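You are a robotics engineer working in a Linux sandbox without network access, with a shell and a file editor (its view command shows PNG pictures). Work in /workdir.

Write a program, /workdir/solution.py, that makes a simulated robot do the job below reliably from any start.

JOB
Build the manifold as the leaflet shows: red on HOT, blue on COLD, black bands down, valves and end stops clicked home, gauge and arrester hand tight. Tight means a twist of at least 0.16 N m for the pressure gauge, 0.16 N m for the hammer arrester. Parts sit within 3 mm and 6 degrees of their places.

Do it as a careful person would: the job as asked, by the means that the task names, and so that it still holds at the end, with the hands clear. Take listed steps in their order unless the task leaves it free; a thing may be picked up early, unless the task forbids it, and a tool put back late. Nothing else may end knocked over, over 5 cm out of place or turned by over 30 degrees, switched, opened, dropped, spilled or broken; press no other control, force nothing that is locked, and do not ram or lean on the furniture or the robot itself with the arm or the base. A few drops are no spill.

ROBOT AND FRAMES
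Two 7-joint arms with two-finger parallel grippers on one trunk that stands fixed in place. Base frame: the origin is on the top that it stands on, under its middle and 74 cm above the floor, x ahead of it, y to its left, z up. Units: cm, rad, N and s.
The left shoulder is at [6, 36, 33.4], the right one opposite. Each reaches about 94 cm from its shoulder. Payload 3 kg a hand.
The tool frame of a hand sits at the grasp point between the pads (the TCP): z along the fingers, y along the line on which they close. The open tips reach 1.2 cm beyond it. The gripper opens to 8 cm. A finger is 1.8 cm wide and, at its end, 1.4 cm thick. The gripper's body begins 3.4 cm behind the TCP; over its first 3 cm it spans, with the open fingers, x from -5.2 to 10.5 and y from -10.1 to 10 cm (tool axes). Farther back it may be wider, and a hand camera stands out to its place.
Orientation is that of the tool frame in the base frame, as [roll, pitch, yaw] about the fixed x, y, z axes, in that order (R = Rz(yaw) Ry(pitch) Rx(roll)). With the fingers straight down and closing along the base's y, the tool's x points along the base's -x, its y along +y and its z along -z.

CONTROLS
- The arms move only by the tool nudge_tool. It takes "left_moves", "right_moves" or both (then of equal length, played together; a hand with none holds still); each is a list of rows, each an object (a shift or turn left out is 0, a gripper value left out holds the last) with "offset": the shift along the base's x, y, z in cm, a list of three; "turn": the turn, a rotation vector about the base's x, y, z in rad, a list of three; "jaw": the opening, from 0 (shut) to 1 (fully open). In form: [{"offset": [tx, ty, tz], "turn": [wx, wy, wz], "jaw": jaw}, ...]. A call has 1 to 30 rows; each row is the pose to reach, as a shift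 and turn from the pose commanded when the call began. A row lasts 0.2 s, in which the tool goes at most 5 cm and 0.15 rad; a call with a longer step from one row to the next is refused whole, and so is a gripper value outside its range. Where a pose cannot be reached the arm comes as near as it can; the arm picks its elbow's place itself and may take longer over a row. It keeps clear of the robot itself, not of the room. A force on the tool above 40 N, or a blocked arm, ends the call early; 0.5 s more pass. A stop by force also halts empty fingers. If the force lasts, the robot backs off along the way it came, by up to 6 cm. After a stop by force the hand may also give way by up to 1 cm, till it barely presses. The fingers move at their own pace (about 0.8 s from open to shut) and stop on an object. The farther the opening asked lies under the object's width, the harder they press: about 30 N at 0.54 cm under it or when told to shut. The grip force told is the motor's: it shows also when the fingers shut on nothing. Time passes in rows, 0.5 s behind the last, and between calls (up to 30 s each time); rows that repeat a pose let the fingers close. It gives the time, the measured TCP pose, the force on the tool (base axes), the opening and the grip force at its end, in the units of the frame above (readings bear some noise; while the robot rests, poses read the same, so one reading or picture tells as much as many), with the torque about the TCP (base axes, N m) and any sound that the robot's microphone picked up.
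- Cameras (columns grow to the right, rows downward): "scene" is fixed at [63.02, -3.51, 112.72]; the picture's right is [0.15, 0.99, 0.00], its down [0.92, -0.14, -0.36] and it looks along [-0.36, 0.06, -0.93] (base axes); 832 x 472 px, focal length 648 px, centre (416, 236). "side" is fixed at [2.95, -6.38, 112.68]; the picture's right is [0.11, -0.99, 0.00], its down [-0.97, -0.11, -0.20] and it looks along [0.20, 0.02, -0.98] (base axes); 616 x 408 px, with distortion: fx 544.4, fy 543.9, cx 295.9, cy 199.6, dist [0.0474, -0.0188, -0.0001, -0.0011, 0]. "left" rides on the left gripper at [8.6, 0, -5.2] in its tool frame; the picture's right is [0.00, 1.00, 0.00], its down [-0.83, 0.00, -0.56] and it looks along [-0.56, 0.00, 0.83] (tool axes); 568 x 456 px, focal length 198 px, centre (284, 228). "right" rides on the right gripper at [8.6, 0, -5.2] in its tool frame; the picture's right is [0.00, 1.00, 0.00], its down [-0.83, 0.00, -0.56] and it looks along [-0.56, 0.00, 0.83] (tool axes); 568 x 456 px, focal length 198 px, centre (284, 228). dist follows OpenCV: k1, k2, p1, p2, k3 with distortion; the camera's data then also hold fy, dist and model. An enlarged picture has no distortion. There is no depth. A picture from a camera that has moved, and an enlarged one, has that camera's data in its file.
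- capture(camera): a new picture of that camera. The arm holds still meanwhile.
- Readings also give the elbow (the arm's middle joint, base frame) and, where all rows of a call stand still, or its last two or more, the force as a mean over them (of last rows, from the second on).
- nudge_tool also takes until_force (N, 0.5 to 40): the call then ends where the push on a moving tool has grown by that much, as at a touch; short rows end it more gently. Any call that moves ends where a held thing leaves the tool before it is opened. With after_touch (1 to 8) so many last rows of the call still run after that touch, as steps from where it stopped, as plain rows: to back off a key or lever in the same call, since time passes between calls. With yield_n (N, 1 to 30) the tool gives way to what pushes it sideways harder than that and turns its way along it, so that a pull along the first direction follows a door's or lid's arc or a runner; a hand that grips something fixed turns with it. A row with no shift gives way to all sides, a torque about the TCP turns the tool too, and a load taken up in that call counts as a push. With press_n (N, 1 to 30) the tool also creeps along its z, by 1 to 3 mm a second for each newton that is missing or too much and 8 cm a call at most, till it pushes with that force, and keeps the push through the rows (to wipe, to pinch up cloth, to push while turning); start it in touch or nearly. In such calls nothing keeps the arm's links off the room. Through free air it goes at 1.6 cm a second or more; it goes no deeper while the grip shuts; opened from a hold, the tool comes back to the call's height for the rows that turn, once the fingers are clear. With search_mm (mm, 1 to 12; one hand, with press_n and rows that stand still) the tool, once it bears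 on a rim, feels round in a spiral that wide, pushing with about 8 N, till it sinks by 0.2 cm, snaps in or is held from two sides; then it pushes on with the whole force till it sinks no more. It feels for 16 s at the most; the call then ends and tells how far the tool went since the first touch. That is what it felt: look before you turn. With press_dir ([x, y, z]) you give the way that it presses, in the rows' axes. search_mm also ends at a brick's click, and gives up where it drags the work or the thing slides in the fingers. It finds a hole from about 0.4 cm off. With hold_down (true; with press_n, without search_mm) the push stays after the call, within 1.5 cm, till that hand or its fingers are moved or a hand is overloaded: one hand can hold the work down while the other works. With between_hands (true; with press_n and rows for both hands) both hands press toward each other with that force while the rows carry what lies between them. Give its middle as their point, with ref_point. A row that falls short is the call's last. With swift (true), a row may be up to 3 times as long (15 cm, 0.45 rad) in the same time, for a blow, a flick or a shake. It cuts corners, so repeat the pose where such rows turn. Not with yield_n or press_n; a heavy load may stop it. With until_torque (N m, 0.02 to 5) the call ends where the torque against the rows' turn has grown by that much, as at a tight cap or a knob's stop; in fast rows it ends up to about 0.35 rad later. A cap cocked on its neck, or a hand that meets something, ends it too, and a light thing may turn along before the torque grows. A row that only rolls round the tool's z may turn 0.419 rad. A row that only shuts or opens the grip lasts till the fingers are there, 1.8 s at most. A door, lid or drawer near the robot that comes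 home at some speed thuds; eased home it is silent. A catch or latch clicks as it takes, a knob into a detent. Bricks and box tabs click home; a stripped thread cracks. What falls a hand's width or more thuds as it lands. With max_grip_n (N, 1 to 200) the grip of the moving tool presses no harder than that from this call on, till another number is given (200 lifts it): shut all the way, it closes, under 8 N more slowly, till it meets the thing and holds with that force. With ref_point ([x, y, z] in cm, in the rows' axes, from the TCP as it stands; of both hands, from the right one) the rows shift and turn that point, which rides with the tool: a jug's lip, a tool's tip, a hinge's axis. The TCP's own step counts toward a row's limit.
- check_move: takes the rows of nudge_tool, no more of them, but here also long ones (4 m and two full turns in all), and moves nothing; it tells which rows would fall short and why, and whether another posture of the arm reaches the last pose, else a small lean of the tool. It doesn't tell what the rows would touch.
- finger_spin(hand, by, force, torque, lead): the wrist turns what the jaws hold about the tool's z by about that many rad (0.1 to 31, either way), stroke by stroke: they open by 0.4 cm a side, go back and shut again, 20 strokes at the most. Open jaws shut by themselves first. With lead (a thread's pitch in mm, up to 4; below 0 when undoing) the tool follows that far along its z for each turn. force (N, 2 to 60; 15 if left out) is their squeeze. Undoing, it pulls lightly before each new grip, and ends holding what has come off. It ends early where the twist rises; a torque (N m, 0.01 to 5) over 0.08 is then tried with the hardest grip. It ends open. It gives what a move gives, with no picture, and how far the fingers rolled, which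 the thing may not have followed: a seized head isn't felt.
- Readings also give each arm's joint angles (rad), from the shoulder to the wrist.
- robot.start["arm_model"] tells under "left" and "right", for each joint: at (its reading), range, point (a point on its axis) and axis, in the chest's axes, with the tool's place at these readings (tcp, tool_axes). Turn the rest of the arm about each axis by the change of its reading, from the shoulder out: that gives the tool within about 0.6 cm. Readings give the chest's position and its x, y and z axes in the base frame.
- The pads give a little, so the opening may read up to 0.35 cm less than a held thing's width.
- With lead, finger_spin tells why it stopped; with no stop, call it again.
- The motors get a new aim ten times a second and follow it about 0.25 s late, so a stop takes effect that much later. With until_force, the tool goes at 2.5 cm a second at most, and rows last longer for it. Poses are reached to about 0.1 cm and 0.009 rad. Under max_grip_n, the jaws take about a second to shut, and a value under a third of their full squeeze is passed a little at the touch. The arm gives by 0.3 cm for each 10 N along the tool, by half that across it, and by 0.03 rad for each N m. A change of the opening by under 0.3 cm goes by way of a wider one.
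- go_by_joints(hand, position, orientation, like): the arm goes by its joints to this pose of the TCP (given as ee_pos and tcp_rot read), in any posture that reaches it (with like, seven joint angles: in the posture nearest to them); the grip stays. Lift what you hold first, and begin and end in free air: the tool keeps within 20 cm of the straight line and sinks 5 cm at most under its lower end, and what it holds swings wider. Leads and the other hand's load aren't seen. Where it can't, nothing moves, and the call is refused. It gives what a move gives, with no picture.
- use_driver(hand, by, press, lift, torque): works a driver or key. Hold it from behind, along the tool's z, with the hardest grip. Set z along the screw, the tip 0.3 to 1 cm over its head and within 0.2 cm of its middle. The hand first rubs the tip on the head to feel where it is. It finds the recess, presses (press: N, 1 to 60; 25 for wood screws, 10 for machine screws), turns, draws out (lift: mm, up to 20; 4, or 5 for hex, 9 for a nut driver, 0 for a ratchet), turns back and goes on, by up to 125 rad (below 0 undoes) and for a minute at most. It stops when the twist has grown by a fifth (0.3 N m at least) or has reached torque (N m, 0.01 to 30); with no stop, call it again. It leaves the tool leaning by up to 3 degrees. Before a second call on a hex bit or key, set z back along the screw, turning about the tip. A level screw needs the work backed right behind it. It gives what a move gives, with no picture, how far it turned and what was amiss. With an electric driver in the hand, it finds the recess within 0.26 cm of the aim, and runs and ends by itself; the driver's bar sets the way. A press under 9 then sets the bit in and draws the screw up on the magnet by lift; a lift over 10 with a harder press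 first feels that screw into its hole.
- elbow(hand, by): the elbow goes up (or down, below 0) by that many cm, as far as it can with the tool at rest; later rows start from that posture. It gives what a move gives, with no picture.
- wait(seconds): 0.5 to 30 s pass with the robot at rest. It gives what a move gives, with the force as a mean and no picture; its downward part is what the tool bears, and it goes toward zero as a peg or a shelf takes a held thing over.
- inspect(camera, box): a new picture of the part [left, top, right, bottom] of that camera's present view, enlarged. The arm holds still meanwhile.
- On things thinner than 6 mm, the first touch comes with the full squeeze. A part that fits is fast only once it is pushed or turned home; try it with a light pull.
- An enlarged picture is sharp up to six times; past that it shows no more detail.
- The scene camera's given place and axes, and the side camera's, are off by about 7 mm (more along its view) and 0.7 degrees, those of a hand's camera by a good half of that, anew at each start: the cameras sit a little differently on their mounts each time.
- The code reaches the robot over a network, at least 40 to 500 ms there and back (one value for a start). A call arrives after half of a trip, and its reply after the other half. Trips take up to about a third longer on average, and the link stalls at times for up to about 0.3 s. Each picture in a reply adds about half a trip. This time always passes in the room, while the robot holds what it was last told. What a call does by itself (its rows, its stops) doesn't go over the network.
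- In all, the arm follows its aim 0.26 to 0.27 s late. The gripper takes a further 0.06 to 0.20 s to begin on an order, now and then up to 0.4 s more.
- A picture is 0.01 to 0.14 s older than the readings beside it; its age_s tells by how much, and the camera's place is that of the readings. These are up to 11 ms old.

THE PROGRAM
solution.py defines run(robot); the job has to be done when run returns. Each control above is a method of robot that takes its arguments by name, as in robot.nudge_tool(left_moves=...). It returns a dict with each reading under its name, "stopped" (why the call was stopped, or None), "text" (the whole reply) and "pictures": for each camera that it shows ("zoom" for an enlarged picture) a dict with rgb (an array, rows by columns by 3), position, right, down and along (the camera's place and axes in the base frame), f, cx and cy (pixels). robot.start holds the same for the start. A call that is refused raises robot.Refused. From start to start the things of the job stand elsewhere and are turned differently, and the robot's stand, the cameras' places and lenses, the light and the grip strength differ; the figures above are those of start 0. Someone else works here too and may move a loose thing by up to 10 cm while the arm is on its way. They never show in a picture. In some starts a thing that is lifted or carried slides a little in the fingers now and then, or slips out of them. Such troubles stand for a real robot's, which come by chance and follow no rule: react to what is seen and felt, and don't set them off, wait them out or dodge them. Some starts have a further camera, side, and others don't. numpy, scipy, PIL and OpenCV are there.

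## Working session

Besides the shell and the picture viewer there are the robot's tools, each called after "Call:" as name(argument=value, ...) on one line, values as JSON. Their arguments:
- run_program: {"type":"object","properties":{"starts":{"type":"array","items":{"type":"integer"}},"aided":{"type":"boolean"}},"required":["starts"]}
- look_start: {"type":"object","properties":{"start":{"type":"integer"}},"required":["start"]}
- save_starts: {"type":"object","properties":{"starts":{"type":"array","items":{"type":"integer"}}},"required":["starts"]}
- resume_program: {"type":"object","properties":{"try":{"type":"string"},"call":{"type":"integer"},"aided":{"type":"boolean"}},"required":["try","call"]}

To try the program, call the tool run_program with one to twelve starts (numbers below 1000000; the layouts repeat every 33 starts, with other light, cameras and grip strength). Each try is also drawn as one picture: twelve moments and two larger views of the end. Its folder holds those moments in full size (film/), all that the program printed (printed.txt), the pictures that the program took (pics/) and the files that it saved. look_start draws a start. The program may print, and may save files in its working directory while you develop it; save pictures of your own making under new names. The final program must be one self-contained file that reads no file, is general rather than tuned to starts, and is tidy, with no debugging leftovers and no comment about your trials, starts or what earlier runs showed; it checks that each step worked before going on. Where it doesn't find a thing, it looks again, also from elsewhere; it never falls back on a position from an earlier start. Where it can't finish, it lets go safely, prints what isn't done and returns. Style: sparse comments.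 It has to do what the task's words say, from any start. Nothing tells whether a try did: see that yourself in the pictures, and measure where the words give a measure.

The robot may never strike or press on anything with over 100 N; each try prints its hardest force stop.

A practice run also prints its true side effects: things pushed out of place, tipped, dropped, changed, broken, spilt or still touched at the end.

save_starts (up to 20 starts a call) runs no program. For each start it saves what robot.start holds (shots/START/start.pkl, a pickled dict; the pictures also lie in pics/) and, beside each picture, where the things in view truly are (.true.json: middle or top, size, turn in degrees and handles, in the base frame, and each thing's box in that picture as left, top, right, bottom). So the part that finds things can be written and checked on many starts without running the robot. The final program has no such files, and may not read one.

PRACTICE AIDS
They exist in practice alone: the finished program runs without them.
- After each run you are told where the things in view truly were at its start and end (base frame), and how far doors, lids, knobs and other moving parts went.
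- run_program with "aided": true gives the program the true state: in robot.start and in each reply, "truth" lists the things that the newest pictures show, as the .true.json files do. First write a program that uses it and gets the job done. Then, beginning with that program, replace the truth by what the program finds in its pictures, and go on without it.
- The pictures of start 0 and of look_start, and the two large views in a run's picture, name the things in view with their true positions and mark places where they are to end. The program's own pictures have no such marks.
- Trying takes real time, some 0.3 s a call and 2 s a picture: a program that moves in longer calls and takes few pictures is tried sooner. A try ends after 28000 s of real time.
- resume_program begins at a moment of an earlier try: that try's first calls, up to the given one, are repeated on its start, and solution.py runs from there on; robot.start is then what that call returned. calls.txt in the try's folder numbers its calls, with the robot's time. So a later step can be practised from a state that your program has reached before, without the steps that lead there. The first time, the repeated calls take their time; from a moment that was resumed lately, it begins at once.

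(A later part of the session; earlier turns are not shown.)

```bash
cd /workdir && sed -n 300,570p src/g_job.py; cat dev/hook.py
```

```text
            raise Setback(f"the hand did not get to the {part.shape.name}", part.middle)
        views.append(arm.look(part.middle, half))
        hold = self.confirm(part, views).within(arm.p, arm.R)
        arm.jaws(0)
        if not -0.5 < arm.width - grip.width < 0.7:
            raise Setback(f"the fingers missed the {part.shape.name}", part.middle)
        arm.held = replace(hold, p=hold.p * [1, 0, 1], R=swing(hold.R[:, 2], unit(hold.R[:, 2] * [1, 0, 1])) @ hold.R)
        self.tried.remove(grasp)

    def pick(self, grasp):
        self.take_hold(grasp)
        self.loose.remove(grasp.part)
        out = (self.arm.p - self.arm.shoulder) * [1, 1, 0]
        self.arm.move(self.arm.p + UP * 3 + unit(out) * max(15 - np.linalg.norm(out), 0), pace=1.0, rest=1)

    def set_down(self, seat):
        """Puts the held part where it can be taken better."""
        arm, seatings = self.arm, self.seatings(seat)
        later = self.bench(extra=[other.goal for other in self.seats[:self.seats.index(seat)]])
        places = []
        for p, R, part in islice(resting_places(arm, self.bench(), self.board), 200):
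            cost = min((grasp.cost for hand in self.arms for grasp in islice(grasps(hand, part, later, seatings[hand]), 1)), default=40)
            places.append((cost + 0.02 * len(places), p, R, part))
            if len(places) >= 6 and min(place[0] for place in places) < 4 + 0.07 * len(places):
                break
        for _, p, R, part in sorted(places, key=lambda place: place[0])[:10]:
            if self.can_reach(p, R, UP * HOVER):
                aim = arm.held.carried(p, R)
                self.go(p + UP * HOVER, R)
                self.check_hold()
                arm.lower(*aim.tool_for(arm.held), 0.6, 0.8)
                arm.unload()
                self.loose.append(part)
                return self.let_go()
        raise Stuck(f"there is no place to put the {arm.held.shape.name} down")

    def insert(self, seat):
        """Carries the held part to its seat and gets it caught there; tells whether that worked."""
        arm, shape, aim = self.arm, seat.goal.shape, seat.aim()
        grip, depth = GRIPS[shape], HOME[shape][1]
        spins = turn(np.outer([0.0] if shape is VALVE else YAWS, UP))
        R = spins @ aim.R @ arm.held.R.T
        cost = with_leeway(sweep_costs(arm, self.seat_bench(seat), aim.p - R @ arm.held.p, R, [grip.width + SPARE]), shape)

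        def pose(spin, rise=0.0):
            return replace(seat.aim(), R=spin @ seat.goal.R).shifted(UP * rise).tool_for(arm.held)

        def fit_to_insert():
            return abs(upright_lean(arm.held.R[:, 2])) < 1.12 and pad_contact(grip, arm.held.p, arm.held.R[:, 2]) > FIRM

        choices = [spins[k] for k in np.argsort(cost)[:24:3] if np.isfinite(cost[k]) and fit_to_insert()]
        spin = next((spin for spin in choices if self.can_reach(*pose(spin), UP * (depth + HOVER))), None)
        if spin is None:
            return False
        self.go(*pose(spin, depth + HOVER))
        for rim in (depth - 0.25, depth - 0.7):
            if not seat.below:
                self.track([arm.look()])
            if not (self.check_hold() and fit_to_insert()):
                break
            arm.heard = ""
            if not arm.lower(*pose(spin, rim), depth + 0.4 - rim, 0.45):
                arm.press(3)
                if seat.gap(arm.load) > rim:
                    arm.press(9, rest=10, search_mm=3.5)
            if seat.gap(arm.load) < depth - 0.25 and self.catch(seat):
                return True
            arm.move(arm.p + UP * (depth + 0.4 - seat.gap(arm.load)), pace=0.3)
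            arm.move(*pose(spin, depth + HOVER), pace=1.0, rest=2)
        return False

    def catch(self, seat):
        return self.start_thread() if seat.goal.shape in THREADED else self.press_home(seat)

    def press_home(self, seat):
        """Pushes in short steps, giving way to the side so that nothing jams or ends up crooked."""
        arm, shape = self.arm, seat.goal.shape
        for _ in range(30):
            push = arm.force - arm.zero
            if seat.fast or "snap" in arm.heard or push[2] > PUSH[shape] or seat.gap(arm.load) < -1.0:
                break
            arm.move(arm.p + np.clip(0.015 * push, -0.1, 0.1) * [1, 1, 0] - UP * 0.2, rest=2)
        bottomed = push[2] > PUSH[shape] and abs(seat.gap(arm.load)) < 0.5
        arm.unload()
        return seat.fast or "snap" in arm.heard or bottomed and (shape is not VALVE or arm.is_caught())

    def start_thread(self):
        """Turns the part under a light push till its thread takes."""
        arm, roll = self.arm, turn(-0.35 * UP)
        for _ in range(3):
            arm.press(3)
            arm.press(3, arm.load.p + roll @ (arm.p - arm.load.p), roll @ arm.R, rest=2)
            if arm.is_caught():
                return True
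        return False

    def screw_home(self, seat):
        """Spins a started part tight; one that is held askew is only let go, to be taken anew."""
        arm, hold = self.arm, self.arm.held
        seat.part, opening = arm.load, arm.width + SPARE
        arm.unload()
        if np.abs(hold.R[0, 2]) < 0.04 and abs(hold.at(GRIPS[hold.shape].height)[0]) < 0.15:
            arm.held, middle = None, arm.R
            for _ in range(9):
                arm.read(self.robot.finger_spin(hand=arm.name, by=2 * np.pi, lead=1.4, torque=TWIST))
                if "no room" in arm.stopped:
                    arm.move(R=middle)
                elif "nothing" in arm.stopped:
                    break
                elif arm.stopped and self.is_tight():
                    seat.part, seat.fast = seat.goal, True
                    break
        self.let_go(opening)

    def is_tight(self):
        """Whether the part holds against a steady twist."""
        arm = self.arm
        arm.jaws(0)
        twists = []
        while len(twists) < 20 and np.mean(([0, 0] + twists)[-2:]) < TWIST - 0.02:
            step = 0.004 if twists and twists[-1] > 0.12 else 0.008
            arm.move(R=turn(-UP * step * (not twists or twists[-1] < TWIST)) @ arm.R, rest=2)
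            twists.append(abs(arm.moment[2]))
        arm.jaws(arm.width + SPARE)
        return len(twists) < 20

    def grip_in_seat(self, seat):
        """Takes hold of a part that is in its seat but not yet right, sets it straight and gets it caught, or else lifts it out."""
        arm, part, aim = self.arm, seat.part, seat.goal if seat.fast else seat.aim()
        grip, bench = GRIPS[part.shape], self.seat_bench(seat)
        if part.shape is not VALVE:
            part.R = frame(part.R[:, 2], aim.R[:, 0])
        R = tool(*every(YAWS, 0.0 if part.shape in THREADED else LEANS[5:12]))
        now = R if part.shape in THREADED else part.R @ aim.R.T @ R
        p = np.tile(part.at(grip.height + 0.2 * (part.shape is VALVE)), (len(R), 1))
        cost = sum(sweep_costs(arm, bench, p, axes, [grip.width + SPARE]) for axes in (R, now)) + 3 * np.abs(R[:, 2, 0])
        for k in np.argsort(cost)[:60:3]:
            if np.isfinite(cost[k]) and self.can_reach(p[k], now[k], -STANDOFF * now[k, :, 2]):
                break
        else:
            self.use(self.arms[arm is self.arms[0]])
            raise Setback(f"the {arm.name} hand cannot get at the {seat.name}")
        self.take_hold(Grasp(cost[k], arm, part, p[k], now[k], grip.width + SPARE))
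        arm.zero, arm.heard = np.zeros(3), ""
        arm.move(*aim.shifted(UP * seat.gap(part)).tool_for(arm.held), pace=0.1, rest=2, until_force=10)
        if part.shape in THREADED and arm.is_caught() or self.catch(seat):
            return True
        seat.part, seat.fast = None, False
        arm.move(arm.p + UP * (HOME[part.shape][1] + 1), pace=0.3)
        return False

    # -------- the leaflet

    def put_right(self, seat):
        if self.arm.held:
            self.set_down(seat)
        if self.doubt is not None:
            self.look_again(seat)

    def fit(self, seat):
        surveys = 0
        for _ in range(14):
            try:
                self.put_right(seat)
                if seat.below and not seat.below.fast:
                    self.fit(seat.below)
                    self.inspect([seat.below])
                elif seat.part:
                    self.make_fast(seat, self.grip_in_seat(seat))
                elif grasp := self.choose([part for part in self.loose if seat.takes(part)], seat):
                    self.pick(grasp)
                    self.make_fast(seat, self.insert(seat))
                elif surveys < 3:
                    surveys += 1
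                    self.tried.clear()
                    self.inspect([seat])
                    self.survey()
                else:
                    raise Stuck(f"no {seat.goal.shape.name} is in sight and in reach")
                if seat.fast:
                    return
            except Setback as setback:
                print(f"{seat.name}: {setback}")
                self.doubt = setback.place
        raise Stuck(f"the {seat.name} would not go home")

    def make_fast(self, seat, caught):
        """Finishes with a part that is caught in its seat; any other is put down for a new try."""
        if not caught:
            self.set_down(seat)
            if seat.below:
                self.inspect([seat.below])
        elif seat.goal.shape in THREADED:
            self.screw_home(seat)
            if not seat.fast:
                self.inspect([seat])
        else:
            seat.part, seat.fast = seat.aim(), True
            self.let_go()

    def bring_out(self):
        """Moves into the open, while there is still room, any end stop that the finished columns would shut in."""
        seat = self.steps[-1][0]
        columns = [other.goal for step in self.steps[:-1] for other in step]
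        seatings, done = self.seatings(seat), []
        for _ in range(16):
            try:
                self.put_right(seat)
                stops = [part for part in self.loose if seat.takes(part)]
                part = next((part for part in stops if part not in done), None)
                if not part:
                    return
                done.append(part)
                later = self.bench([other for other in self.loose if other is part or other not in stops], columns)
                cost = min((grasp.cost for grasp in islice(self.options([part], seatings, {part: later}), 1)), default=99)
                grasp = self.choose([part], seat) if cost > 12 else None
                if grasp and grasp.cost < cost - 3:
                    self.pick(grasp)
            except Setback as setback:
                print(f"end stop: {setback}")
                self.doubt = setback.place

    def build(self):
        self.survey(self.find_jig())
        if self.missing():
            self.survey()
        self.bring_out()
        for step in self.steps:
            todo = step
            for limit in (0.8, 0.9, 1.0, np.inf, np.inf):
                for seat in todo:
                    self.fit(seat)
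                self.inspect(step)
                todo = [seat for seat in step if not seat.fast or seat.error() > limit]
                if not todo:
                    break
            else:
                raise Stuck(f"the {todo[0].name} does not stay in its place")

    def finish(self):
        """Puts down whatever is still held and takes the hands away."""
        if self.arm.held:
            try:
                self.set_down(self.steps[-1][0])
            except (Setback, Stuck) as trouble:
                print(trouble)
        for arm in self.arms:
            self.park(arm)


def grounded(part):
    """The part, put on the table, the mat or the woodwork if it stands that close to one."""
    lowest = min(part.p[2], part.top[2])
    gap = min((level - lowest for level in (0, MAT_TOP, 2.8)), key=abs)
    return part.shifted(UP * gap) if part.standing and abs(gap) < 0.45 else part


def run(robot):
    job = Job(robot)
    for stage in (job.build, job.finish):
        try:
            stage()
        except (Setback, Stuck, robot.Refused) as trouble:
            print(f"Stopped: {trouble}")
    undone = [seat.name for seat in job.seats if not seat.fast or seat.error() > 1] if job.steps else ["the whole manifold"]
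    print(f"Not done: {', '.join(undone)}" if undone else "The manifold is built.")


# ---- dev hooks
import time as _t, pickle as _pk, traceback as _tb
np.set_printoptions(precision=2, suppress=True, linewidth=200)
_S = dict(clock=0, t0=_t.time(), views=[], job=None, n=0)
def _f(v): return ','.join('%.2f' % x for x in np.ravel(v))
def _yl(R): return 'y%.2f l%.2f' % (wrap(bearing(R[:, 1]) - np.pi / 2), np.arcsin(R[2, 0]))
import builtins as _b
def log(*a):
    with open('log.txt', 'a') as f: _b.print('[%d %.0f]' % (_S['n'], _S['clock']), *a, file=f)
def print(*a): log('PRINT', *a); _b.print(*[str(x)[:200] if 'Traceback' not in str(x) else x for x in a])
def _wrap(cls, name, before=None, after=None):
    f = getattr(cls, name)
    def g(self, *a, **k):
        if before: before(self, *a, **k)
        r = f(self, *a, **k)
        if after: after(self, r, *a, **k)
        return r
    setattr(cls, name, g)
def _read(self, r, reply):
    _S['clock'] = reply['clock']
    if self.stopped and 'as was asked' not in self.stopped and 'force on the tool changed' not in self.stopped: log('  stopped:', self.stopped[:150])
    if reply.get('heard') and reply['heard'] != 'snap': log('  heard', reply['heard'])
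    for k in reply:
        if 'short' in k or 'reach' in k: log('  ', k[:20], str(reply[k])[:160], _f(self.joints), _f(self.p), _yl(self.R), 'roll %.2f' % self.posture(self.p, self.R)[1])
_wrap(Arm, 'read', after=_read)
_wrap(Arm, 'follow', after=lambda s, r, legs, opening=None: (abs(s.joints[2]) > .8 or abs(s.joints[4]) > 1.5 ) and log('  joints', s.name, _f(s.joints), _f(s.p), _yl(s.R), 'roll %.2f' % s.posture(s.p, s.R)[1]))
_wrap(Arm, 'can_follow', after=lambda s, r, poses: r or log('  cannot follow', s.name, _f(poses[-1][0]), _yl(poses[-1][1]), 'roll %.2f' % s.posture(*poses[-1])[1], _S['why'], _f(s.joints)))
def _look(self, v, point=None, half=None):
    _S['views'].append(dict(hand=self.name, p=v.p, R=v.R, width=self.width, jpg=cv2.imencode('.jpg', v.rgb, [1, 97])[1], f=v.f, cx=v.centre[0], cy=v.centre[1], n=_S['n'], point=point, half=half, notes=[]))
    v.k = len(_S['views']) - 1
_wrap(Arm, 'look', after=_look)
def _pp(p): return (p.shape.name, p.p, p.R, p.colour, p.match)
def _d(p): return '%s%s(%s%s m%.2f)' % ({None: '', RED: 'r', BLUE: 'b'}[p.colour], p.shape.name[:3], _f(p.p), '' if p.R[2, 2] > .9995 else ' ax ' + _f(p.R[:, 2]), p.match)
def _search(self, r, views, centre, radius):
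    log('search', _f(centre), radius, 'views', views[0].k if views else None, len(views), [sum(p.shape is s for p in self.loose) for s in SHAPES],
        *[_d(p) for p in self.loose if np.linalg.norm((p.middle - centre)[:2]) < radius and (radius < 30 or p.match < .55 or not p.upright)], 'missing', [s.name for s in self.missing()])
_wrap(Job, 'search', after=_search)
_wrap(Job, 'find_jig', after=lambda s, r: log('board', _f(s.board.p), '%.4f' % s.board.yaw, *[_f(a.camera.error * [1, 1, 1, 100, 100, 100]) for a in s.arms]))
_wrap(Job, 'take_hold', before=lambda s, g: log('GRASP', g.arm.name, _d(g.part), _yl(g.R), 'cost %.1f open %.1f' % (g.cost, g.opening)),
      after=lambda s, r, g: log('  held', _d(s.arm.held), 'w', s.arm.width))
def _confirm(self, r, part, views):
    _S['views'][views[-1].k]['notes'].append(('confirm', _pp(r)))
    if _S.get('v', 1) > 1 or r.match < .6 or np.linalg.norm(r.middle - part.middle) > .2: log('  confirm v%d' % views[-1].k, _f(r.middle - part.middle), 'm%.2f' % r.match)
_wrap(Job, 'confirm', after=_confirm)
def _ch(self, r):
    a = self.arm; _S['views'][-1]['notes'].append(('hold', _pp(a.held.carried(a.p, a.R)), _pp(_S['h'].carried(a.p, a.R))))
    log('  hold v%d' % (len(_S['views']) - 1), r, 'd', _f(a.held.p - _S['h'].p), _f(np.degrees(rotvec(a.held.R @ _S['h'].R.T))), 'm%.2f' % a.held.match, _yl(a.R))
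_wrap(Job, 'check_hold', before=lambda s: _S.update(h=s.arm.held), after=_ch)
def _foot(s, seat): return _f(s.arm.held.carried(s.arm.p, s.arm.R).p - seat.goal.p)
_wrap(Job, 'insert', after=lambda s, r, seat: log('  insert', seat.name, r, _foot(s, seat)))
_wrap(Arm, 'lower', after=lambda s, r, *a: r or log('  touch', _f(s.load.p), 'F', _f(s.force - s.zero)))
_wrap(Arm, 'is_caught', before=lambda s: _S.update(z=_f(s.load.p) + ' F ' + _f(s.force - s.zero)), after=lambda s, r: log('  caught', r, _S['z'], _f(_S['F'][-2])))
_wrap(Arm, 'unload', before=lambda s: _S.update(u=_f(s.force - s.zero)))
_S['F'] = []
_wrap(Job, 'set_down', before=lambda s, seat: log('set_down'), after=lambda s, r, seat: log('  put', _d(s.loose[-1]), _yl(s.arm.R)))
_wrap(Job, 'press_home', after=lambda s, r, seat: (r and 'snap' in s.arm.heard) or log('  press_home', r, _S['u'], _foot(s, seat)))
_wrap(Job, 'is_tight', after=lambda s, r: log('  tight', r, _f(s.arm.p), _f(_S['M'][-12:])))
_S['M'] = []
_wrap(Arm, 'move', before=lambda s, *a, **k: 'search_mm' in k and log('  SEARCH', _f(s.load.p), _f(s.force)), after=lambda s, r, *a, **k: (_S['M'].append(s.moment[2]), _S['F'].append(s.force - s.zero)))
def _insp(self, r, seats):
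    for s in seats:
        if s.part: _S['views'][-1]['notes'].append(('seat', _pp(s.part)))
        log('inspect v%d' % (len(_S['views']) - 1), s.name, s.fast, s.part and ('d ' + _f(s.part.middle - s.goal.middle) + ' r ' + _f(np.degrees(rotvec(s.part.R @ s.goal.R.T))) + ' m%.2f' % s.part.match),
            *['| T %s y%d t%d' % (_f(np.array(t['centre']) - s.goal.middle - .5 * s.goal.R[:, 0] * (s.goal.shape is VALVE)), t['yaw'], t['tilt']) for t in _S.get('truth', []) if 'centre' in t and np.linalg.norm(t['centre'] - s.goal.middle) < 1.5])
_wrap(Job, 'inspect', after=_insp)
_wrap(Job, 'track', before=lambda s, *a: _S.update(g=s.seats[3].goal), after=lambda s, r, *a: np.linalg.norm(s.seats[3].goal.p - _S['g'].p) > .04 and log('  track', _f(s.seats[3].goal.p - _S['g'].p), '%.4f' % (bearing(-s.seats[3].goal.R[:, 0]) - s.board.yaw)))
_wrap(Arm, 'unwind', before=lambda s: log('  unwind', s.name, _f(s.joints)), after=lambda s, r: log('   ->', _f(s.joints)))
_wrap(Job, 'bring_out', before=lambda s: _S.update(first=[_pp(p) for p in s.loose]))
_wrap(Job, '__init__', after=lambda s, r, robot: _S.update(job=s))
class _Count:
    def __init__(s, r): s.r = r; s.start = r.start; s.Refused = r.Refused
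    def __getattr__(s, k):
        def g(**kw):
            _S['n'] += 1
            o = getattr(s.r, k)(**kw)
            if o.get('truth'): _S['truth'] = o['truth']
            if k == 'check_move': _S['why'] = [str(v)[:110] for k, v in o.items() if 'short' in k]
            return o
        return g
_run = run
def run(robot):
    try: _run(_Count(robot))
    except Exception: print(_tb.format_exc())
    j = _S['job']
    _pk.dump(dict(views=_S['views'], cams={a.name: (a.camera.error, a.camera.wood) for a in j.arms}, board=j.board and (j.board.p, j.board.yaw), fixed=j.fixed, loose=[_pp(p) for p in j.loose], first=_S.get('first')), open('views.pkl', 'wb'))
    log('end')
```

```bash
cd /workdir && cut -c1-260 runs/033_start6/log.txt | head -70; echo ......; cut -c1-260 runs/033_start18/log.txt | head -60
```

```text
[43 75] board 32.52,-1.49,0.00 -0.0005 -0.60,0.03,-0.28,-1.06,0.31,0.13 0.18,-0.38,0.27,-0.83,-0.24,0.51
[102 166] search 32.52,-1.49,0.00 60 views 0 23 [1, 1, 6, 6, 6] end(15.22,-17.38,1.27 ax -1.00,0.06,-0.01 m0.72) missing []
[104 186]   cannot follow left 13.60,-17.29,1.58 y-0.06 l0.35 roll 2.05 ["row 3 (row 3: the arm would meet the robot's body; short by 20.1 cm and 0.471 rad; another posture of the arm "] -1.18,-0.81,0.43,2.83,0.50,1.53,0.32
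[105 186]   cannot follow left 13.60,-17.29,1.58 y-0.06 l0.35 roll 2.05 ["row 3 (row 3: the arm would meet the robot's body; short by 20.1 cm and 0.471 rad; another posture of the arm "] -1.18,-0.81,0.43,2.83,0.50,1.53,0.32
[107 191]   unwind left -0.92,-0.52,0.46,2.24,0.23,1.38,-0.55
[108 193]    -> -0.36,-0.46,0.01,2.25,0.01,1.35,-0.35
[112 198] GRASP left gau(42.01,26.52,0.90 m0.83) y-1.05 l0.00 cost 1.8 open 6.2
[115 202]   confirm v23 0.04,-0.22,0.02 m0.85
[119 209]   confirm v24 0.05,-0.22,0.05 m0.65
[120 211]   held gau(0.02,0.00,4.21 ax 0.01,-0.00,-1.00 m0.65) w 4.95
[127 218]   hold v26 True d -0.00,0.01,-0.16 -0.01,0.02,-0.00 m0.94 y-1.17 l0.00
[135 230]   touch 27.62,12.84,8.08 F 0.04,0.77,0.08
[136 232]   SEARCH 27.74,12.75,8.01 0.23,-1.46,1.37
[137 237]   stopped: stopped in row 11 (left hand): it sank and bears again, or is held from two sides; the commanded pose is now the measured one
[145 249]   caught True 27.58,12.67,7.49 F -2.68,-1.08,3.56 2.69,-2.03,-8.31
[145 249]   insert gauge on COLD True -0.15,-0.15,0.39
[150 387]   stopped: the twist at the wrist rose to the torque asked for
[156 396]   tight True 27.64,12.86,10.96 0.01,-0.04,-0.01,-0.02,-0.02,-0.03,0.01,0.21,0.23,0.26,0.28,-0.01
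[160 402] GRASP left arr(47.26,38.20,0.90 m0.77) y-0.79 l0.00 cost 0.2 open 4.0
[169 416]   held arr(-0.03,0.00,7.52 ax -0.00,-0.00,-1.00 m0.84) w 2.68
[175 423]   track -0.15,0.02,0.00 0.0020
[176 423]   hold v30 True d -0.09,0.00,0.00 0.00,-0.71,0.00 m0.77 y-1.16 l-0.01
[183 435]   touch 37.22,12.81,7.68 F -0.47,-0.12,-0.74
[191 448]   caught True 37.21,12.80,7.67 F -0.27,0.42,2.22 -0.55,2.12,-7.06
[191 448]   insert arrester on HOT True 0.05,-0.02,0.58
[200 654]   stopped: the twist at the wrist rose to the torque asked for
[204 660]   tight True 37.24,13.20,14.79 -0.06,0.00,-0.01,-0.03,-0.07,-0.04,-0.04,-0.02,-0.02,0.26,0.27,-0.04
[218 675]   track 0.05,0.30,0.00 0.0078
[218 675] inspect v33 gauge on COLD True d 0.01,0.02,-0.01 r -0.20,0.29,-0.00 m0.95
[218 675] inspect v33 arrester on HOT True d 0.03,0.01,-0.01 r -0.56,0.03,0.00 m0.80
[220 678] GRASP left rval(31.52,25.01,0.90 m0.71) y-1.40 l0.45 cost 1.6 open 3.7
[230 695]   held rval(-2.42,0.00,5.08 ax 0.43,0.00,-0.90 m0.93) w 2.33
[236 703]   track 0.04,-0.04,0.00 0.0002
[237 703]   hold v37 True d -0.04,0.01,0.03 -0.00,-0.57,-0.00 m0.93 y-1.39 l0.45
[243 713]   touch 37.26,5.82,9.67 F -0.42,0.78,-0.10
[244 714]   SEARCH 37.26,5.82,9.67 -1.35,2.17,1.22
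[245 718]   stopped: stopped in row 11 (left hand): it sank and bears again, or is held from two sides; the commanded pose is now the measured one
[259 738]   insert valve 1 on HOT True -0.01,-0.02,0.02
[262 741] GRASP left rval(31.42,39.00,0.90 m0.69) y-0.61 l0.45 cost 2.0 open 3.7
[270 756]   held rval(-2.45,0.00,5.07 ax 0.44,-0.00,-0.90 m0.87) w 2.35
[276 765]   track -0.01,0.05,0.00 0.0058
[277 765]   hold v41 True d -0.05,0.01,0.20 -0.28,0.64,0.60 m0.78 y-0.61 l0.45
[301 801]   insert valve 2 on HOT True 0.04,0.01,-0.11
[304 804] GRASP left rval(24.01,39.01,0.90 m0.72) y-0.61 l0.75 cost 4.6 open 3.7
[312 819]   held rval(-3.89,-0.00,4.18 ax 0.68,0.00,-0.73 m0.89) w 2.35
[319 828]   hold v45 True d -0.03,0.00,-0.14 3.86,-1.50,-4.03 m0.58 y-0.61 l0.75
[327 841]   touch 37.34,-8.19,9.27 F 1.00,-0.34,0.91
[345 866]   insert valve 3 on HOT True 0.05,-0.04,0.21
[360 885] inspect v48 valve 1 on HOT True d 0.02,-0.01,-0.03 r -0.01,0.22,-4.85 m0.81 | T 0.02,0.07,0.02 y-95 t0
[360 885] inspect v48 valve 2 on HOT True d -0.03,-0.00,-0.01 r -0.02,1.20,-0.15 m0.74 | T -0.04,-0.03,0.02 y-89 t0
[360 885] inspect v48 valve 3 on HOT True d 0.05,-0.01,0.10 r 1.01,1.06,1.99 m0.77 | T -0.00,-0.03,0.12 y-88 t1
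[361 885] GRASP left rval(37.18,5.83,7.65 m0.81) y-0.87 l0.00 cost 0.1 open 3.7
[369 899]   held rval(0.00,-0.00,5.58 ax 0.00,-0.00,-1.00 m0.77) w 2.29
[371 902]   press_home True 1.78,1.14,0.19 0.04,0.04,-0.03
[387 925] inspect v53 valve 1 on HOT True d 0.02,-0.01,-0.01 r 0.66,0.69,0.44 m0.80 | T 0.01,-0.02,0.03 y-90 t0
[387 925] inspect v53 valve 2 on HOT True d 0.00,-0.01,0.04 r 0.14,0.27,0.43 m0.84 | T -0.05,-0.02,0.03 y-89 t0
[387 925] inspect v53 valve 3 on HOT True d 0.04,-0.03,0.13 r 0.83,1.35,0.86 m0.87 | T -0.02,-0.02,0.13 y-88 t1
[389 929] GRASP left bval(31.50,32.04,0.90 m0.73) y-0.09 l0.45 cost 1.8 open 3.7
[397 942]   held bval(-2.38,0.00,5.05 ax 0.43,-0.00,-0.90 m0.85) w 2.34
[404 949]   hold v57 True d -0.06,0.01,0.29 0.51,0.78,-1.04 m0.75 y-0.08 l0.44
[412 962]   touch 27.62,5.76,9.48 F -1.12,-0.32,0.45
[431 989]   insert valve 1 on COLD True 0.01,0.02,-0.15
[434 992] GRASP left bval(24.03,25.02,0.90 m0.60) y-0.87 l0.60 cost 2.7 open 3.7
[442 1006]   stopped: stopped in row 2 (left hand): the force on the tool passed its limit at 40 N (the readings are from after the stop); the commanded pose is now the mea
[442 1006]   held bval(-3.14,0.00,4.68 ax 0.56,-0.00,-0.83 m0.85) w 2.31
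[449 1013]   hold v61 True d -0.10,0.02,0.17 -0.61,0.31,0.83 m0.89 y-0.86 l0.59
[471 1046]   insert valve 2 on COLD True 0.01,-0.00,-0.00
[474 1049] GRASP left bval(23.98,32.03,0.90 m0.70) y-0.70 l0.75 cost 3.6 open 3.7
[482 1064]   held bval(-3.78,0.00,4.11 ax 0.68,-0.00,-0.74 m0.89) w 2.53
[489 1072]   hold v65 True d -0.04,0.01,0.23 0.80,1.34,-0.88 m0.82 y-0.71 l0.74
......
[42 70] board 32.49,-1.49,0.00 0.0016 0.08,-0.12,-0.21,-0.20,-0.21,-0.63 -0.17,0.10,-0.58,0.48,0.34,-0.31
[101 156] search 32.49,-1.49,0.00 60 views 0 23 [1, 1, 6, 6, 6] arr(51.19,38.20,1.21 ax 1.00,-0.04,-0.01 m0.84) missing []
[103 177] GRASP left end(49.58,-5.97,0.90 m0.79) y-2.62 l0.45 cost 6.5 open 3.5
[106 186]   joints left 0.04,0.78,0.98,2.00,-1.33,1.11,-0.84 45.89,-8.04,10.29 y-2.62 l0.45 roll -0.84
[112 194]   held end(-0.24,-0.00,2.32 ax 0.44,0.00,-0.90 m0.97) w 2.19
[113 196] set_down
[117 204]   joints left -0.94,0.40,0.81,2.59,-1.54,0.68,-0.60 46.24,41.22,5.10 y-1.84 l0.45 roll -0.95
[118 204]   hold v25 True d -0.15,-0.00,0.08 0.01,-2.66,0.00 m1.00 y-1.84 l0.45
[126 216]   touch 46.43,42.00,0.80 F 0.28,-1.20,1.35
[130 221]   put end(46.42,42.03,0.90 m0.97) y-1.84 l0.50
[132 224] GRASP left gau(46.54,29.12,0.90 m0.82) y-0.96 l0.00 cost 1.5 open 6.2
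[134 228]   joints left -0.98,0.00,1.15,2.69,0.00,0.45,-0.79 46.54,29.10,13.23 y-0.96 l-0.00 roll -0.01
[140 237]   held gau(-0.02,0.00,4.32 ax 0.01,-0.00,-1.00 m0.95) w 4.81
[145 243]   joints left -0.12,-0.55,1.16,2.91,0.87,0.68,-1.02 27.78,12.75,14.52 y-1.25 l0.01 roll 0.35
[147 243]   hold v29 True d -0.07,0.01,0.09 -0.10,0.38,0.00 m0.98 y-1.25 l0.01
[151 250]   touch 27.66,12.77,7.58 F -0.90,0.75,0.38
[157 260]   caught True 27.64,12.78,7.57 F -1.56,0.51,2.00 1.12,-1.59,-10.39
[157 260]   insert gauge on COLD True -0.06,-0.01,0.49
[163 388]   stopped: the twist at the wrist rose to the torque asked for
[170 398]   tight True 27.61,12.86,11.57 0.04,0.01,0.00,0.02,0.00,-0.03,0.26,0.20,0.22,0.27,0.23,0.01
[174 404] GRASP left arr(51.19,38.20,1.21 ax 1.00,-0.04,-0.01 m0.84) y-0.04 l0.10 cost 22.1 open 4.0
[182 419]   confirm v31 -0.11,-0.01,0.20 m0.91
[183 421]   held arr(4.62,-0.00,1.25 ax -1.00,0.00,-0.09 m0.91) w 2.64
[184 422]   insert arrester on HOT False 13.78,25.51,-2.60
[184 422] set_down
[189 432]   hold v32 True d 0.01,-0.02,-0.01 -0.00,2.12,0.01 m0.81 y-0.27 l0.00
[196 442]   touch 19.76,-20.69,1.98 F 0.15,0.43,1.96
[199 447]   put arr(19.72,-20.72,2.27 ax 0.97,-0.26,0.00 m0.91) y-0.26 l-0.04
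[201 457]   unwind left 0.24,-0.53,-0.47,2.25,-0.24,1.38,-0.13
[202 459]    -> -0.36,-0.46,0.01,2.25,0.01,1.35,-0.35
[204 461] GRASP right arr(19.72,-20.72,2.27 ax 0.97,-0.26,0.00 m0.91) y-0.26 l0.65 cost 12.5 open 4.0
[207 466]   confirm v33 0.27,-0.00,-0.14 m0.88
[210 471]   confirm v34 0.31,-0.02,-0.07 m0.87
[211 472]   held arr(4.85,0.00,4.03 ax -0.79,0.00,-0.61 m0.87) w 2.66
[219 484]   hold v36 True d -0.00,0.01,-0.02 -0.01,0.20,0.01 m0.81 y2.68 l-0.91
[223 491]   touch 37.25,12.92,7.84 F 1.95,1.50,-0.55
[230 502]   caught True 37.26,12.95,7.83 F 0.16,2.43,2.66 1.69,1.12,-9.22
[230 502]   insert arrester on HOT True -0.07,0.13,0.76
[250 530]   joints left 0.31,-0.34,0.87,2.44,-0.12,1.19,-0.91 25.23,0.74,27.98 y-2.09 l0.45 roll -0.12
[251 530]   track -0.04,0.09,0.00 0.0016
[251 530] inspect v39 arrester on HOT False d 0.02,0.01,0.54 r 0.18,0.10,0.00 m0.76
[252 530] GRASP left arr(37.22,12.93,7.64 m0.76) y-1.40 l0.00 cost 0.0 open 4.0
[260 542]   held arr(0.16,-0.00,7.50 ax -0.01,0.00,-1.00 m0.76) w 2.68
[263 546]   caught True 37.17,12.90,7.65 F 0.28,-0.48,0.42 -0.56,-0.91,-11.07
[274 718]   stopped: the grip shut on nothing
[290 736]   track 0.27,-0.96,0.00 -0.0544
[290 736] inspect v44 arrester on HOT False d 0.03,-0.02,0.01 r -0.44,-0.54,-0.00 m0.83
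[291 736] GRASP left arr(38.35,11.87,7.11 m0.83) y-1.40 l0.00 cost 0.0 open 4.0
[294 741]   confirm v45 0.01,-0.06,-0.00 m0.60
[299 749]   held arr(-0.06,-0.00,7.48 ax 0.01,0.00,-1.00 m0.71) w 2.73
[303 755]   caught True 38.28,11.89,7.11 F -1.20,-2.42,-0.10 -0.66,-0.81,-11.01
[309 801]   stopped: the twist at the wrist rose to the torque asked for
[313 806]   tight True 38.06,12.29,14.63 -0.06,0.03,-0.10,-0.12,-0.19,-0.10,-0.09,-0.12,-0.01,0.25,0.30,-0.01
[328 824]   track 0.01,0.10,0.00 -0.0511
[328 824] inspect v49 gauge on COLD True d 0.02,0.00,-0.05 r -0.04,-0.35,-0.00 m0.97
[328 824] inspect v49 arrester on HOT True d -0.03,-0.01,0.02 r 0.20,0.55,0.00 m0.90
[330 828] GRASP left rval(31.51,24.99,0.90 m0.75) y-1.05 l0.30 cost 1.6 open 3.7
[339 842]   held rval(-1.67,0.00,5.33 ax 0.30,0.00,-0.95 m0.89) w 2.35
[346 850]   hold v53 True d -0.01,0.01,-0.00 -0.01,-0.03,-0.06 m0.85 y-1.06 l0.31
[372 886]   insert valve 1 on HOT True 0.01,-0.07,0.10
```

```bash
cd /workdir && cut -c1-300 runs/033_start6/log.txt | tail -32; echo ......; cut -c1-300 runs/033_start18/log.txt | tail -22; echo; grep -h -A0 "end(" runs/033_start18/log.txt | head -3 | cut -c1-200
```

```text
[985 1812]   held end(-1.39,-0.00,0.71 ax 1.00,0.00,0.07 m0.94) w 2.21
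[986 1814]   insert end stop 3 on COLD False -12.37,-8.67,-13.90
[986 1814] set_down
[987 1814]   cannot follow left 48.52,41.92,2.86 y1.31 l0.07 roll 1.92 ['row 1 (row 1: the arm would meet the other arm; short by 5.3 cm and 0.0 rad; another posture of the arm reache'] -0.99,-0.64,2.46,2.19,0.83,0.59,0.79
[988 1814]   cannot follow left 48.54,41.92,2.86 y1.57 l0.07 roll 2.18 ['row 1 (row 1: the arm would meet the other arm; short by 5.3 cm and 0.0 rad; another posture of the arm reache'] -0.99,-0.64,2.46,2.19,0.83,0.59,0.79
[989 1814]   cannot follow left 56.56,36.08,1.96 y-1.83 l0.07 roll -1.02 ['row 1 (row 1: the arm would meet the other arm; short by 5.3 cm and 0.0 rad; another posture of the arm reache'] -0.99,-0.64,2.46,2.19,0.83,0.59,0.79
[990 1814]   cannot follow left 48.54,32.08,2.86 y-1.57 l0.07 roll -0.66 ['row 1 (row 1: the arm would meet the other arm; short by 5.3 cm and 0.0 rad; another posture of the arm reache'] -0.99,-0.64,2.46,2.19,0.83,0.59,0.79
[991 1814]   cannot follow left 48.56,36.08,2.86 y-1.83 l0.07 roll -1.01 ['row 1, 2 (row 1: the arm would meet the other arm; short by 5.3 cm and 0.0 rad; another posture of the arm rea'] -0.99,-0.64,2.46,2.19,0.83,0.59,0.79
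[992 1814]   cannot follow left 46.54,32.08,2.86 y-1.57 l0.07 roll -0.65 ['row 1, 2 (row 1: the arm would meet the other arm; short by 5.3 cm and 0.0 rad; another posture of the arm rea'] -0.99,-0.64,2.46,2.19,0.83,0.59,0.79
[993 1814]   cannot follow left 38.54,41.93,2.86 y1.57 l0.07 roll 2.13 ['row 1, 2, 4 (row 1: the arm would meet the other arm; short by 23.4 cm and 0.0 rad; another posture of the arm'] -0.99,-0.64,2.46,2.19,0.83,0.59,0.79
[994 1814]   cannot follow left 42.54,41.92,2.86 y1.57 l0.07 roll 2.16 ['row 1 (row 1: the arm would meet the other arm; short by 5.3 cm and 0.0 rad; another posture of the arm reache'] -0.99,-0.64,2.46,2.19,0.83,0.59,0.79
[995 1814]   cannot follow left 38.56,32.08,2.86 y-1.83 l0.07 roll -0.88 ['row 1, 2, 4 (row 1: the arm would meet the other arm; short by 5.3 cm and 0.0 rad; another posture of the arm '] -0.99,-0.64,2.46,2.19,0.83,0.59,0.79
[996 1814]   cannot follow left 54.54,34.08,1.96 y-1.57 l0.07 roll -0.71 ['row 1 (row 1: the arm would meet the other arm; short by 5.3 cm and 0.0 rad; another posture of the arm reache'] -0.99,-0.64,2.46,2.19,0.83,0.59,0.79
[996 1814] PRINT Stopped: there is no place to put the end stop down
[996 1814] set_down
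[997 1814]   cannot follow left 48.52,41.92,2.86 y1.31 l0.07 roll 1.92 ['row 1 (row 1: the arm would meet the other arm; short by 5.3 cm and 0.0 rad; another posture of the arm reache'] -0.99,-0.64,2.46,2.19,0.83,0.59,0.79
[998 1814]   cannot follow left 56.56,36.08,1.96 y-1.83 l0.07 roll -1.02 ['row 1 (row 1: the arm would meet the other arm; short by 5.3 cm and 0.0 rad; another posture of the arm reache'] -0.99,-0.64,2.46,2.19,0.83,0.59,0.79
[999 1814]   cannot follow left 48.54,41.92,2.86 y1.57 l0.07 roll 2.18 ['row 1 (row 1: the arm would meet the other arm; short by 5.3 cm and 0.0 rad; another posture of the arm reache'] -0.99,-0.64,2.46,2.19,0.83,0.59,0.79
[1000 1814]   cannot follow left 48.54,32.08,2.86 y-1.57 l0.07 roll -0.66 ['row 1 (row 1: the arm would meet the other arm; short by 5.3 cm and 0.0 rad; another posture of the arm reache'] -0.99,-0.64,2.46,2.19,0.83,0.59,0.79
[1001 1814]   cannot follow left 48.56,36.08,2.86 y-1.83 l0.07 roll -1.01 ['row 1, 2 (row 1: the arm would meet the other arm; short by 5.3 cm and 0.0 rad; another posture of the arm rea'] -0.99,-0.64,2.46,2.19,0.83,0.59,0.79
[1002 1814]   cannot follow left 46.54,32.08,2.86 y-1.57 l0.07 roll -0.65 ['row 1, 2 (row 1: the arm would meet the other arm; short by 5.3 cm and 0.0 rad; another posture of the arm rea'] -0.99,-0.64,2.46,2.19,0.83,0.59,0.79
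[1003 1814]   cannot follow left 26.53,-23.91,2.86 y-1.83 l0.07 roll 0.21 ['row 2, 3, 4, 5 (row 2: the arm would meet the other arm; short by 0.6 cm and 0.087 rad; another posture of the'] -0.99,-0.64,2.46,2.19,0.83,0.59,0.79
[1004 1814]   cannot follow left 54.54,34.08,1.96 y-1.57 l0.07 roll -0.71 ['row 1 (row 1: the arm would meet the other arm; short by 5.3 cm and 0.0 rad; another posture of the arm reache'] -0.99,-0.64,2.46,2.19,0.83,0.59,0.79
[1005 1814]   cannot follow left 24.63,-23.92,2.93 y-2.62 l0.00 roll -0.56 ["row 2, 3, 4, 5 (row 2: the arm would meet the robot's body; short by 5.0 cm and 0.995 rad; another posture of "] -0.99,-0.64,2.46,2.19,0.83,0.59,0.79
[1006 1814]   cannot follow left 56.50,36.07,1.96 y-1.05 l0.07 roll -0.24 ['row 1 (row 1: the arm would meet the other arm; short by 5.3 cm and 0.0 rad; another posture of the arm reache'] -0.99,-0.64,2.46,2.19,0.83,0.59,0.79
[1006 1814] PRINT there is no place to put the end stop down
[1009 1836]   joints left -1.89,1.24,2.23,2.15,-0.90,1.88,0.48 45.06,50.04,44.46 y-0.00 l-0.01 roll 0.44
[1009 1836]   unwind left -1.89,1.24,2.23,2.15,-0.90,1.88,0.48
[1010 1836] PRINT The left arm keeps its posture: it found no way there; nothing moved
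[1010 1836]    -> -1.89,1.24,2.23,2.15,-0.90,1.88,0.48
[1010 1836] PRINT Not done: end stop 3 on COLD
[1010 1836] end
......
[1138 1954]   cannot follow left 34.44,27.99,2.52 y-1.83 l0.38 roll -0.54 ['row 1 (row 1: the arm would meet the other arm; short by 2.9 cm and 0.0 rad; another posture of the arm reache'] 0.62,0.71,0.80,2.18,-0.45,0.81,0.88
[1139 1954]   cannot follow left 48.43,40.05,2.52 y1.57 l0.38 roll 2.10 ['row 1, 2 (row 1: the arm would meet the other arm; short by 4.9 cm and 0.0 rad; another posture of the arm rea'] 0.62,0.71,0.80,2.18,-0.45,0.81,0.88
[1140 1954]   cannot follow left 48.43,38.02,2.52 y-1.57 l0.38 roll -0.66 ['row 1 (row 1: the arm would meet the other arm; short by 4.9 cm and 0.0 rad; another posture of the arm reache'] 0.62,0.71,0.80,2.18,-0.45,0.81,0.88
[1141 1954]   cannot follow left 54.44,38.08,1.73 y-1.83 l0.27 roll -0.97 ['row 1 (row 1: the arm would meet the other arm; short by 4.9 cm and 0.0 rad; another posture of the arm reache'] 0.62,0.71,0.80,2.18,-0.45,0.81,0.88
[1142 1954]   cannot follow left 36.43,40.03,2.52 y1.57 l0.38 roll 2.01 ['row 1 (row 1: the arm would meet the other arm; short by 2.9 cm and 0.0 rad; another posture of the arm reache'] 0.62,0.71,0.80,2.18,-0.45,0.81,0.88
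[1143 1954]   cannot follow left 56.43,38.06,1.62 y1.57 l0.38 roll 2.18 ['row 1, 2 (row 1: the arm would meet the other arm; short by 4.9 cm and 0.0 rad; another posture of the arm rea'] 0.62,0.71,0.80,2.18,-0.45,0.81,0.88
[1144 1954]   cannot follow left 56.43,40.06,1.62 y1.57 l0.38 roll 2.14 ['row 1, 2 (row 1: the arm would meet the other arm; short by 4.9 cm and 0.0 rad; another posture of the arm rea'] 0.62,0.71,0.80,2.18,-0.45,0.81,0.88
[1144 1954] PRINT Stopped: there is no place to put the end stop down
[1144 1954] set_down
[1145 1954]   cannot follow left 32.44,25.99,2.52 y-1.83 l0.38 roll -0.45 ['row 1 (row 1: the arm would meet the other arm; short by 2.9 cm and 0.0 rad; another posture of the arm reache'] 0.62,0.71,0.80,2.18,-0.45,0.81,0.88
[1146 1954]   cannot follow left 34.43,40.02,2.52 y1.57 l0.38 roll 1.99 ['row 1 (row 1: the arm would meet the other arm; short by 2.9 cm and 0.0 rad; another posture of the arm reache'] 0.62,0.71,0.80,2.18,-0.45,0.81,0.88
[1147 1954]   cannot follow left 34.44,25.99,2.52 y-1.83 l0.38 roll -0.49 ['row 1 (row 1: the arm would meet the other arm; short by 2.9 cm and 0.0 rad; another posture of the arm reache'] 0.62,0.71,0.80,2.18,-0.45,0.81,0.88
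[1148 1954]   cannot follow left 34.44,27.99,2.52 y-1.83 l0.38 roll -0.54 ['row 1 (row 1: the arm would meet the other arm; short by 2.9 cm and 0.0 rad; another posture of the arm reache'] 0.62,0.71,0.80,2.18,-0.45,0.81,0.88
[1149 1954]   cannot follow left 54.44,38.08,1.73 y-1.83 l0.27 roll -0.97 ['row 1 (row 1: the arm would meet the other arm; short by 4.9 cm and 0.0 rad; another posture of the arm reache'] 0.62,0.71,0.80,2.18,-0.45,0.81,0.88
[1150 1954]   cannot follow left 56.43,38.06,1.62 y1.57 l0.38 roll 2.18 ['row 1, 2 (row 1: the arm would meet the other arm; short by 4.9 cm and 0.0 rad; another posture of the arm rea'] 0.62,0.71,0.80,2.18,-0.45,0.81,0.88
[1151 1954]   cannot follow left 56.43,40.06,1.62 y1.57 l0.38 roll 2.14 ['row 1, 2 (row 1: the arm would meet the other arm; short by 4.9 cm and 0.0 rad; another posture of the arm rea'] 0.62,0.71,0.80,2.18,-0.45,0.81,0.88
[1152 1954]   cannot follow left 34.46,30.01,2.52 y0.00 l0.38 roll 0.96 ['row 1 (row 1: the arm would meet the other arm; short by 2.9 cm and 0.0 rad; another posture of the arm reache'] 0.62,0.71,0.80,2.18,-0.45,0.81,0.88
[1153 1954]   cannot follow left 34.45,30.00,2.52 y-0.79 l0.38 roll 0.30 ['row 1 (row 1: the arm would meet the other arm; short by 2.9 cm and 0.0 rad; another posture of the arm reache'] 0.62,0.71,0.80,2.18,-0.45,0.81,0.88
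[1154 1954]   cannot follow left 36.45,32.00,2.52 y-0.79 l0.38 roll 0.22 ['row 1 (row 1: the arm would meet the other arm; short by 2.9 cm and 0.0 rad; another posture of the arm reache'] 0.62,0.71,0.80,2.18,-0.45,0.81,0.88
[1154 1954] PRINT there is no place to put the end stop down
[1158 1971] PRINT Not done: end stop 3 on COLD
[1158 1971] end

[103 177] GRASP left end(49.58,-5.97,0.90 m0.79) y-2.62 l0.45 cost 6.5 open 3.5
--
[112 194]   held end(-0.24,-0.00,2.32 ax 0.44,0.00,-0.90 m0.97) w 2.19
```

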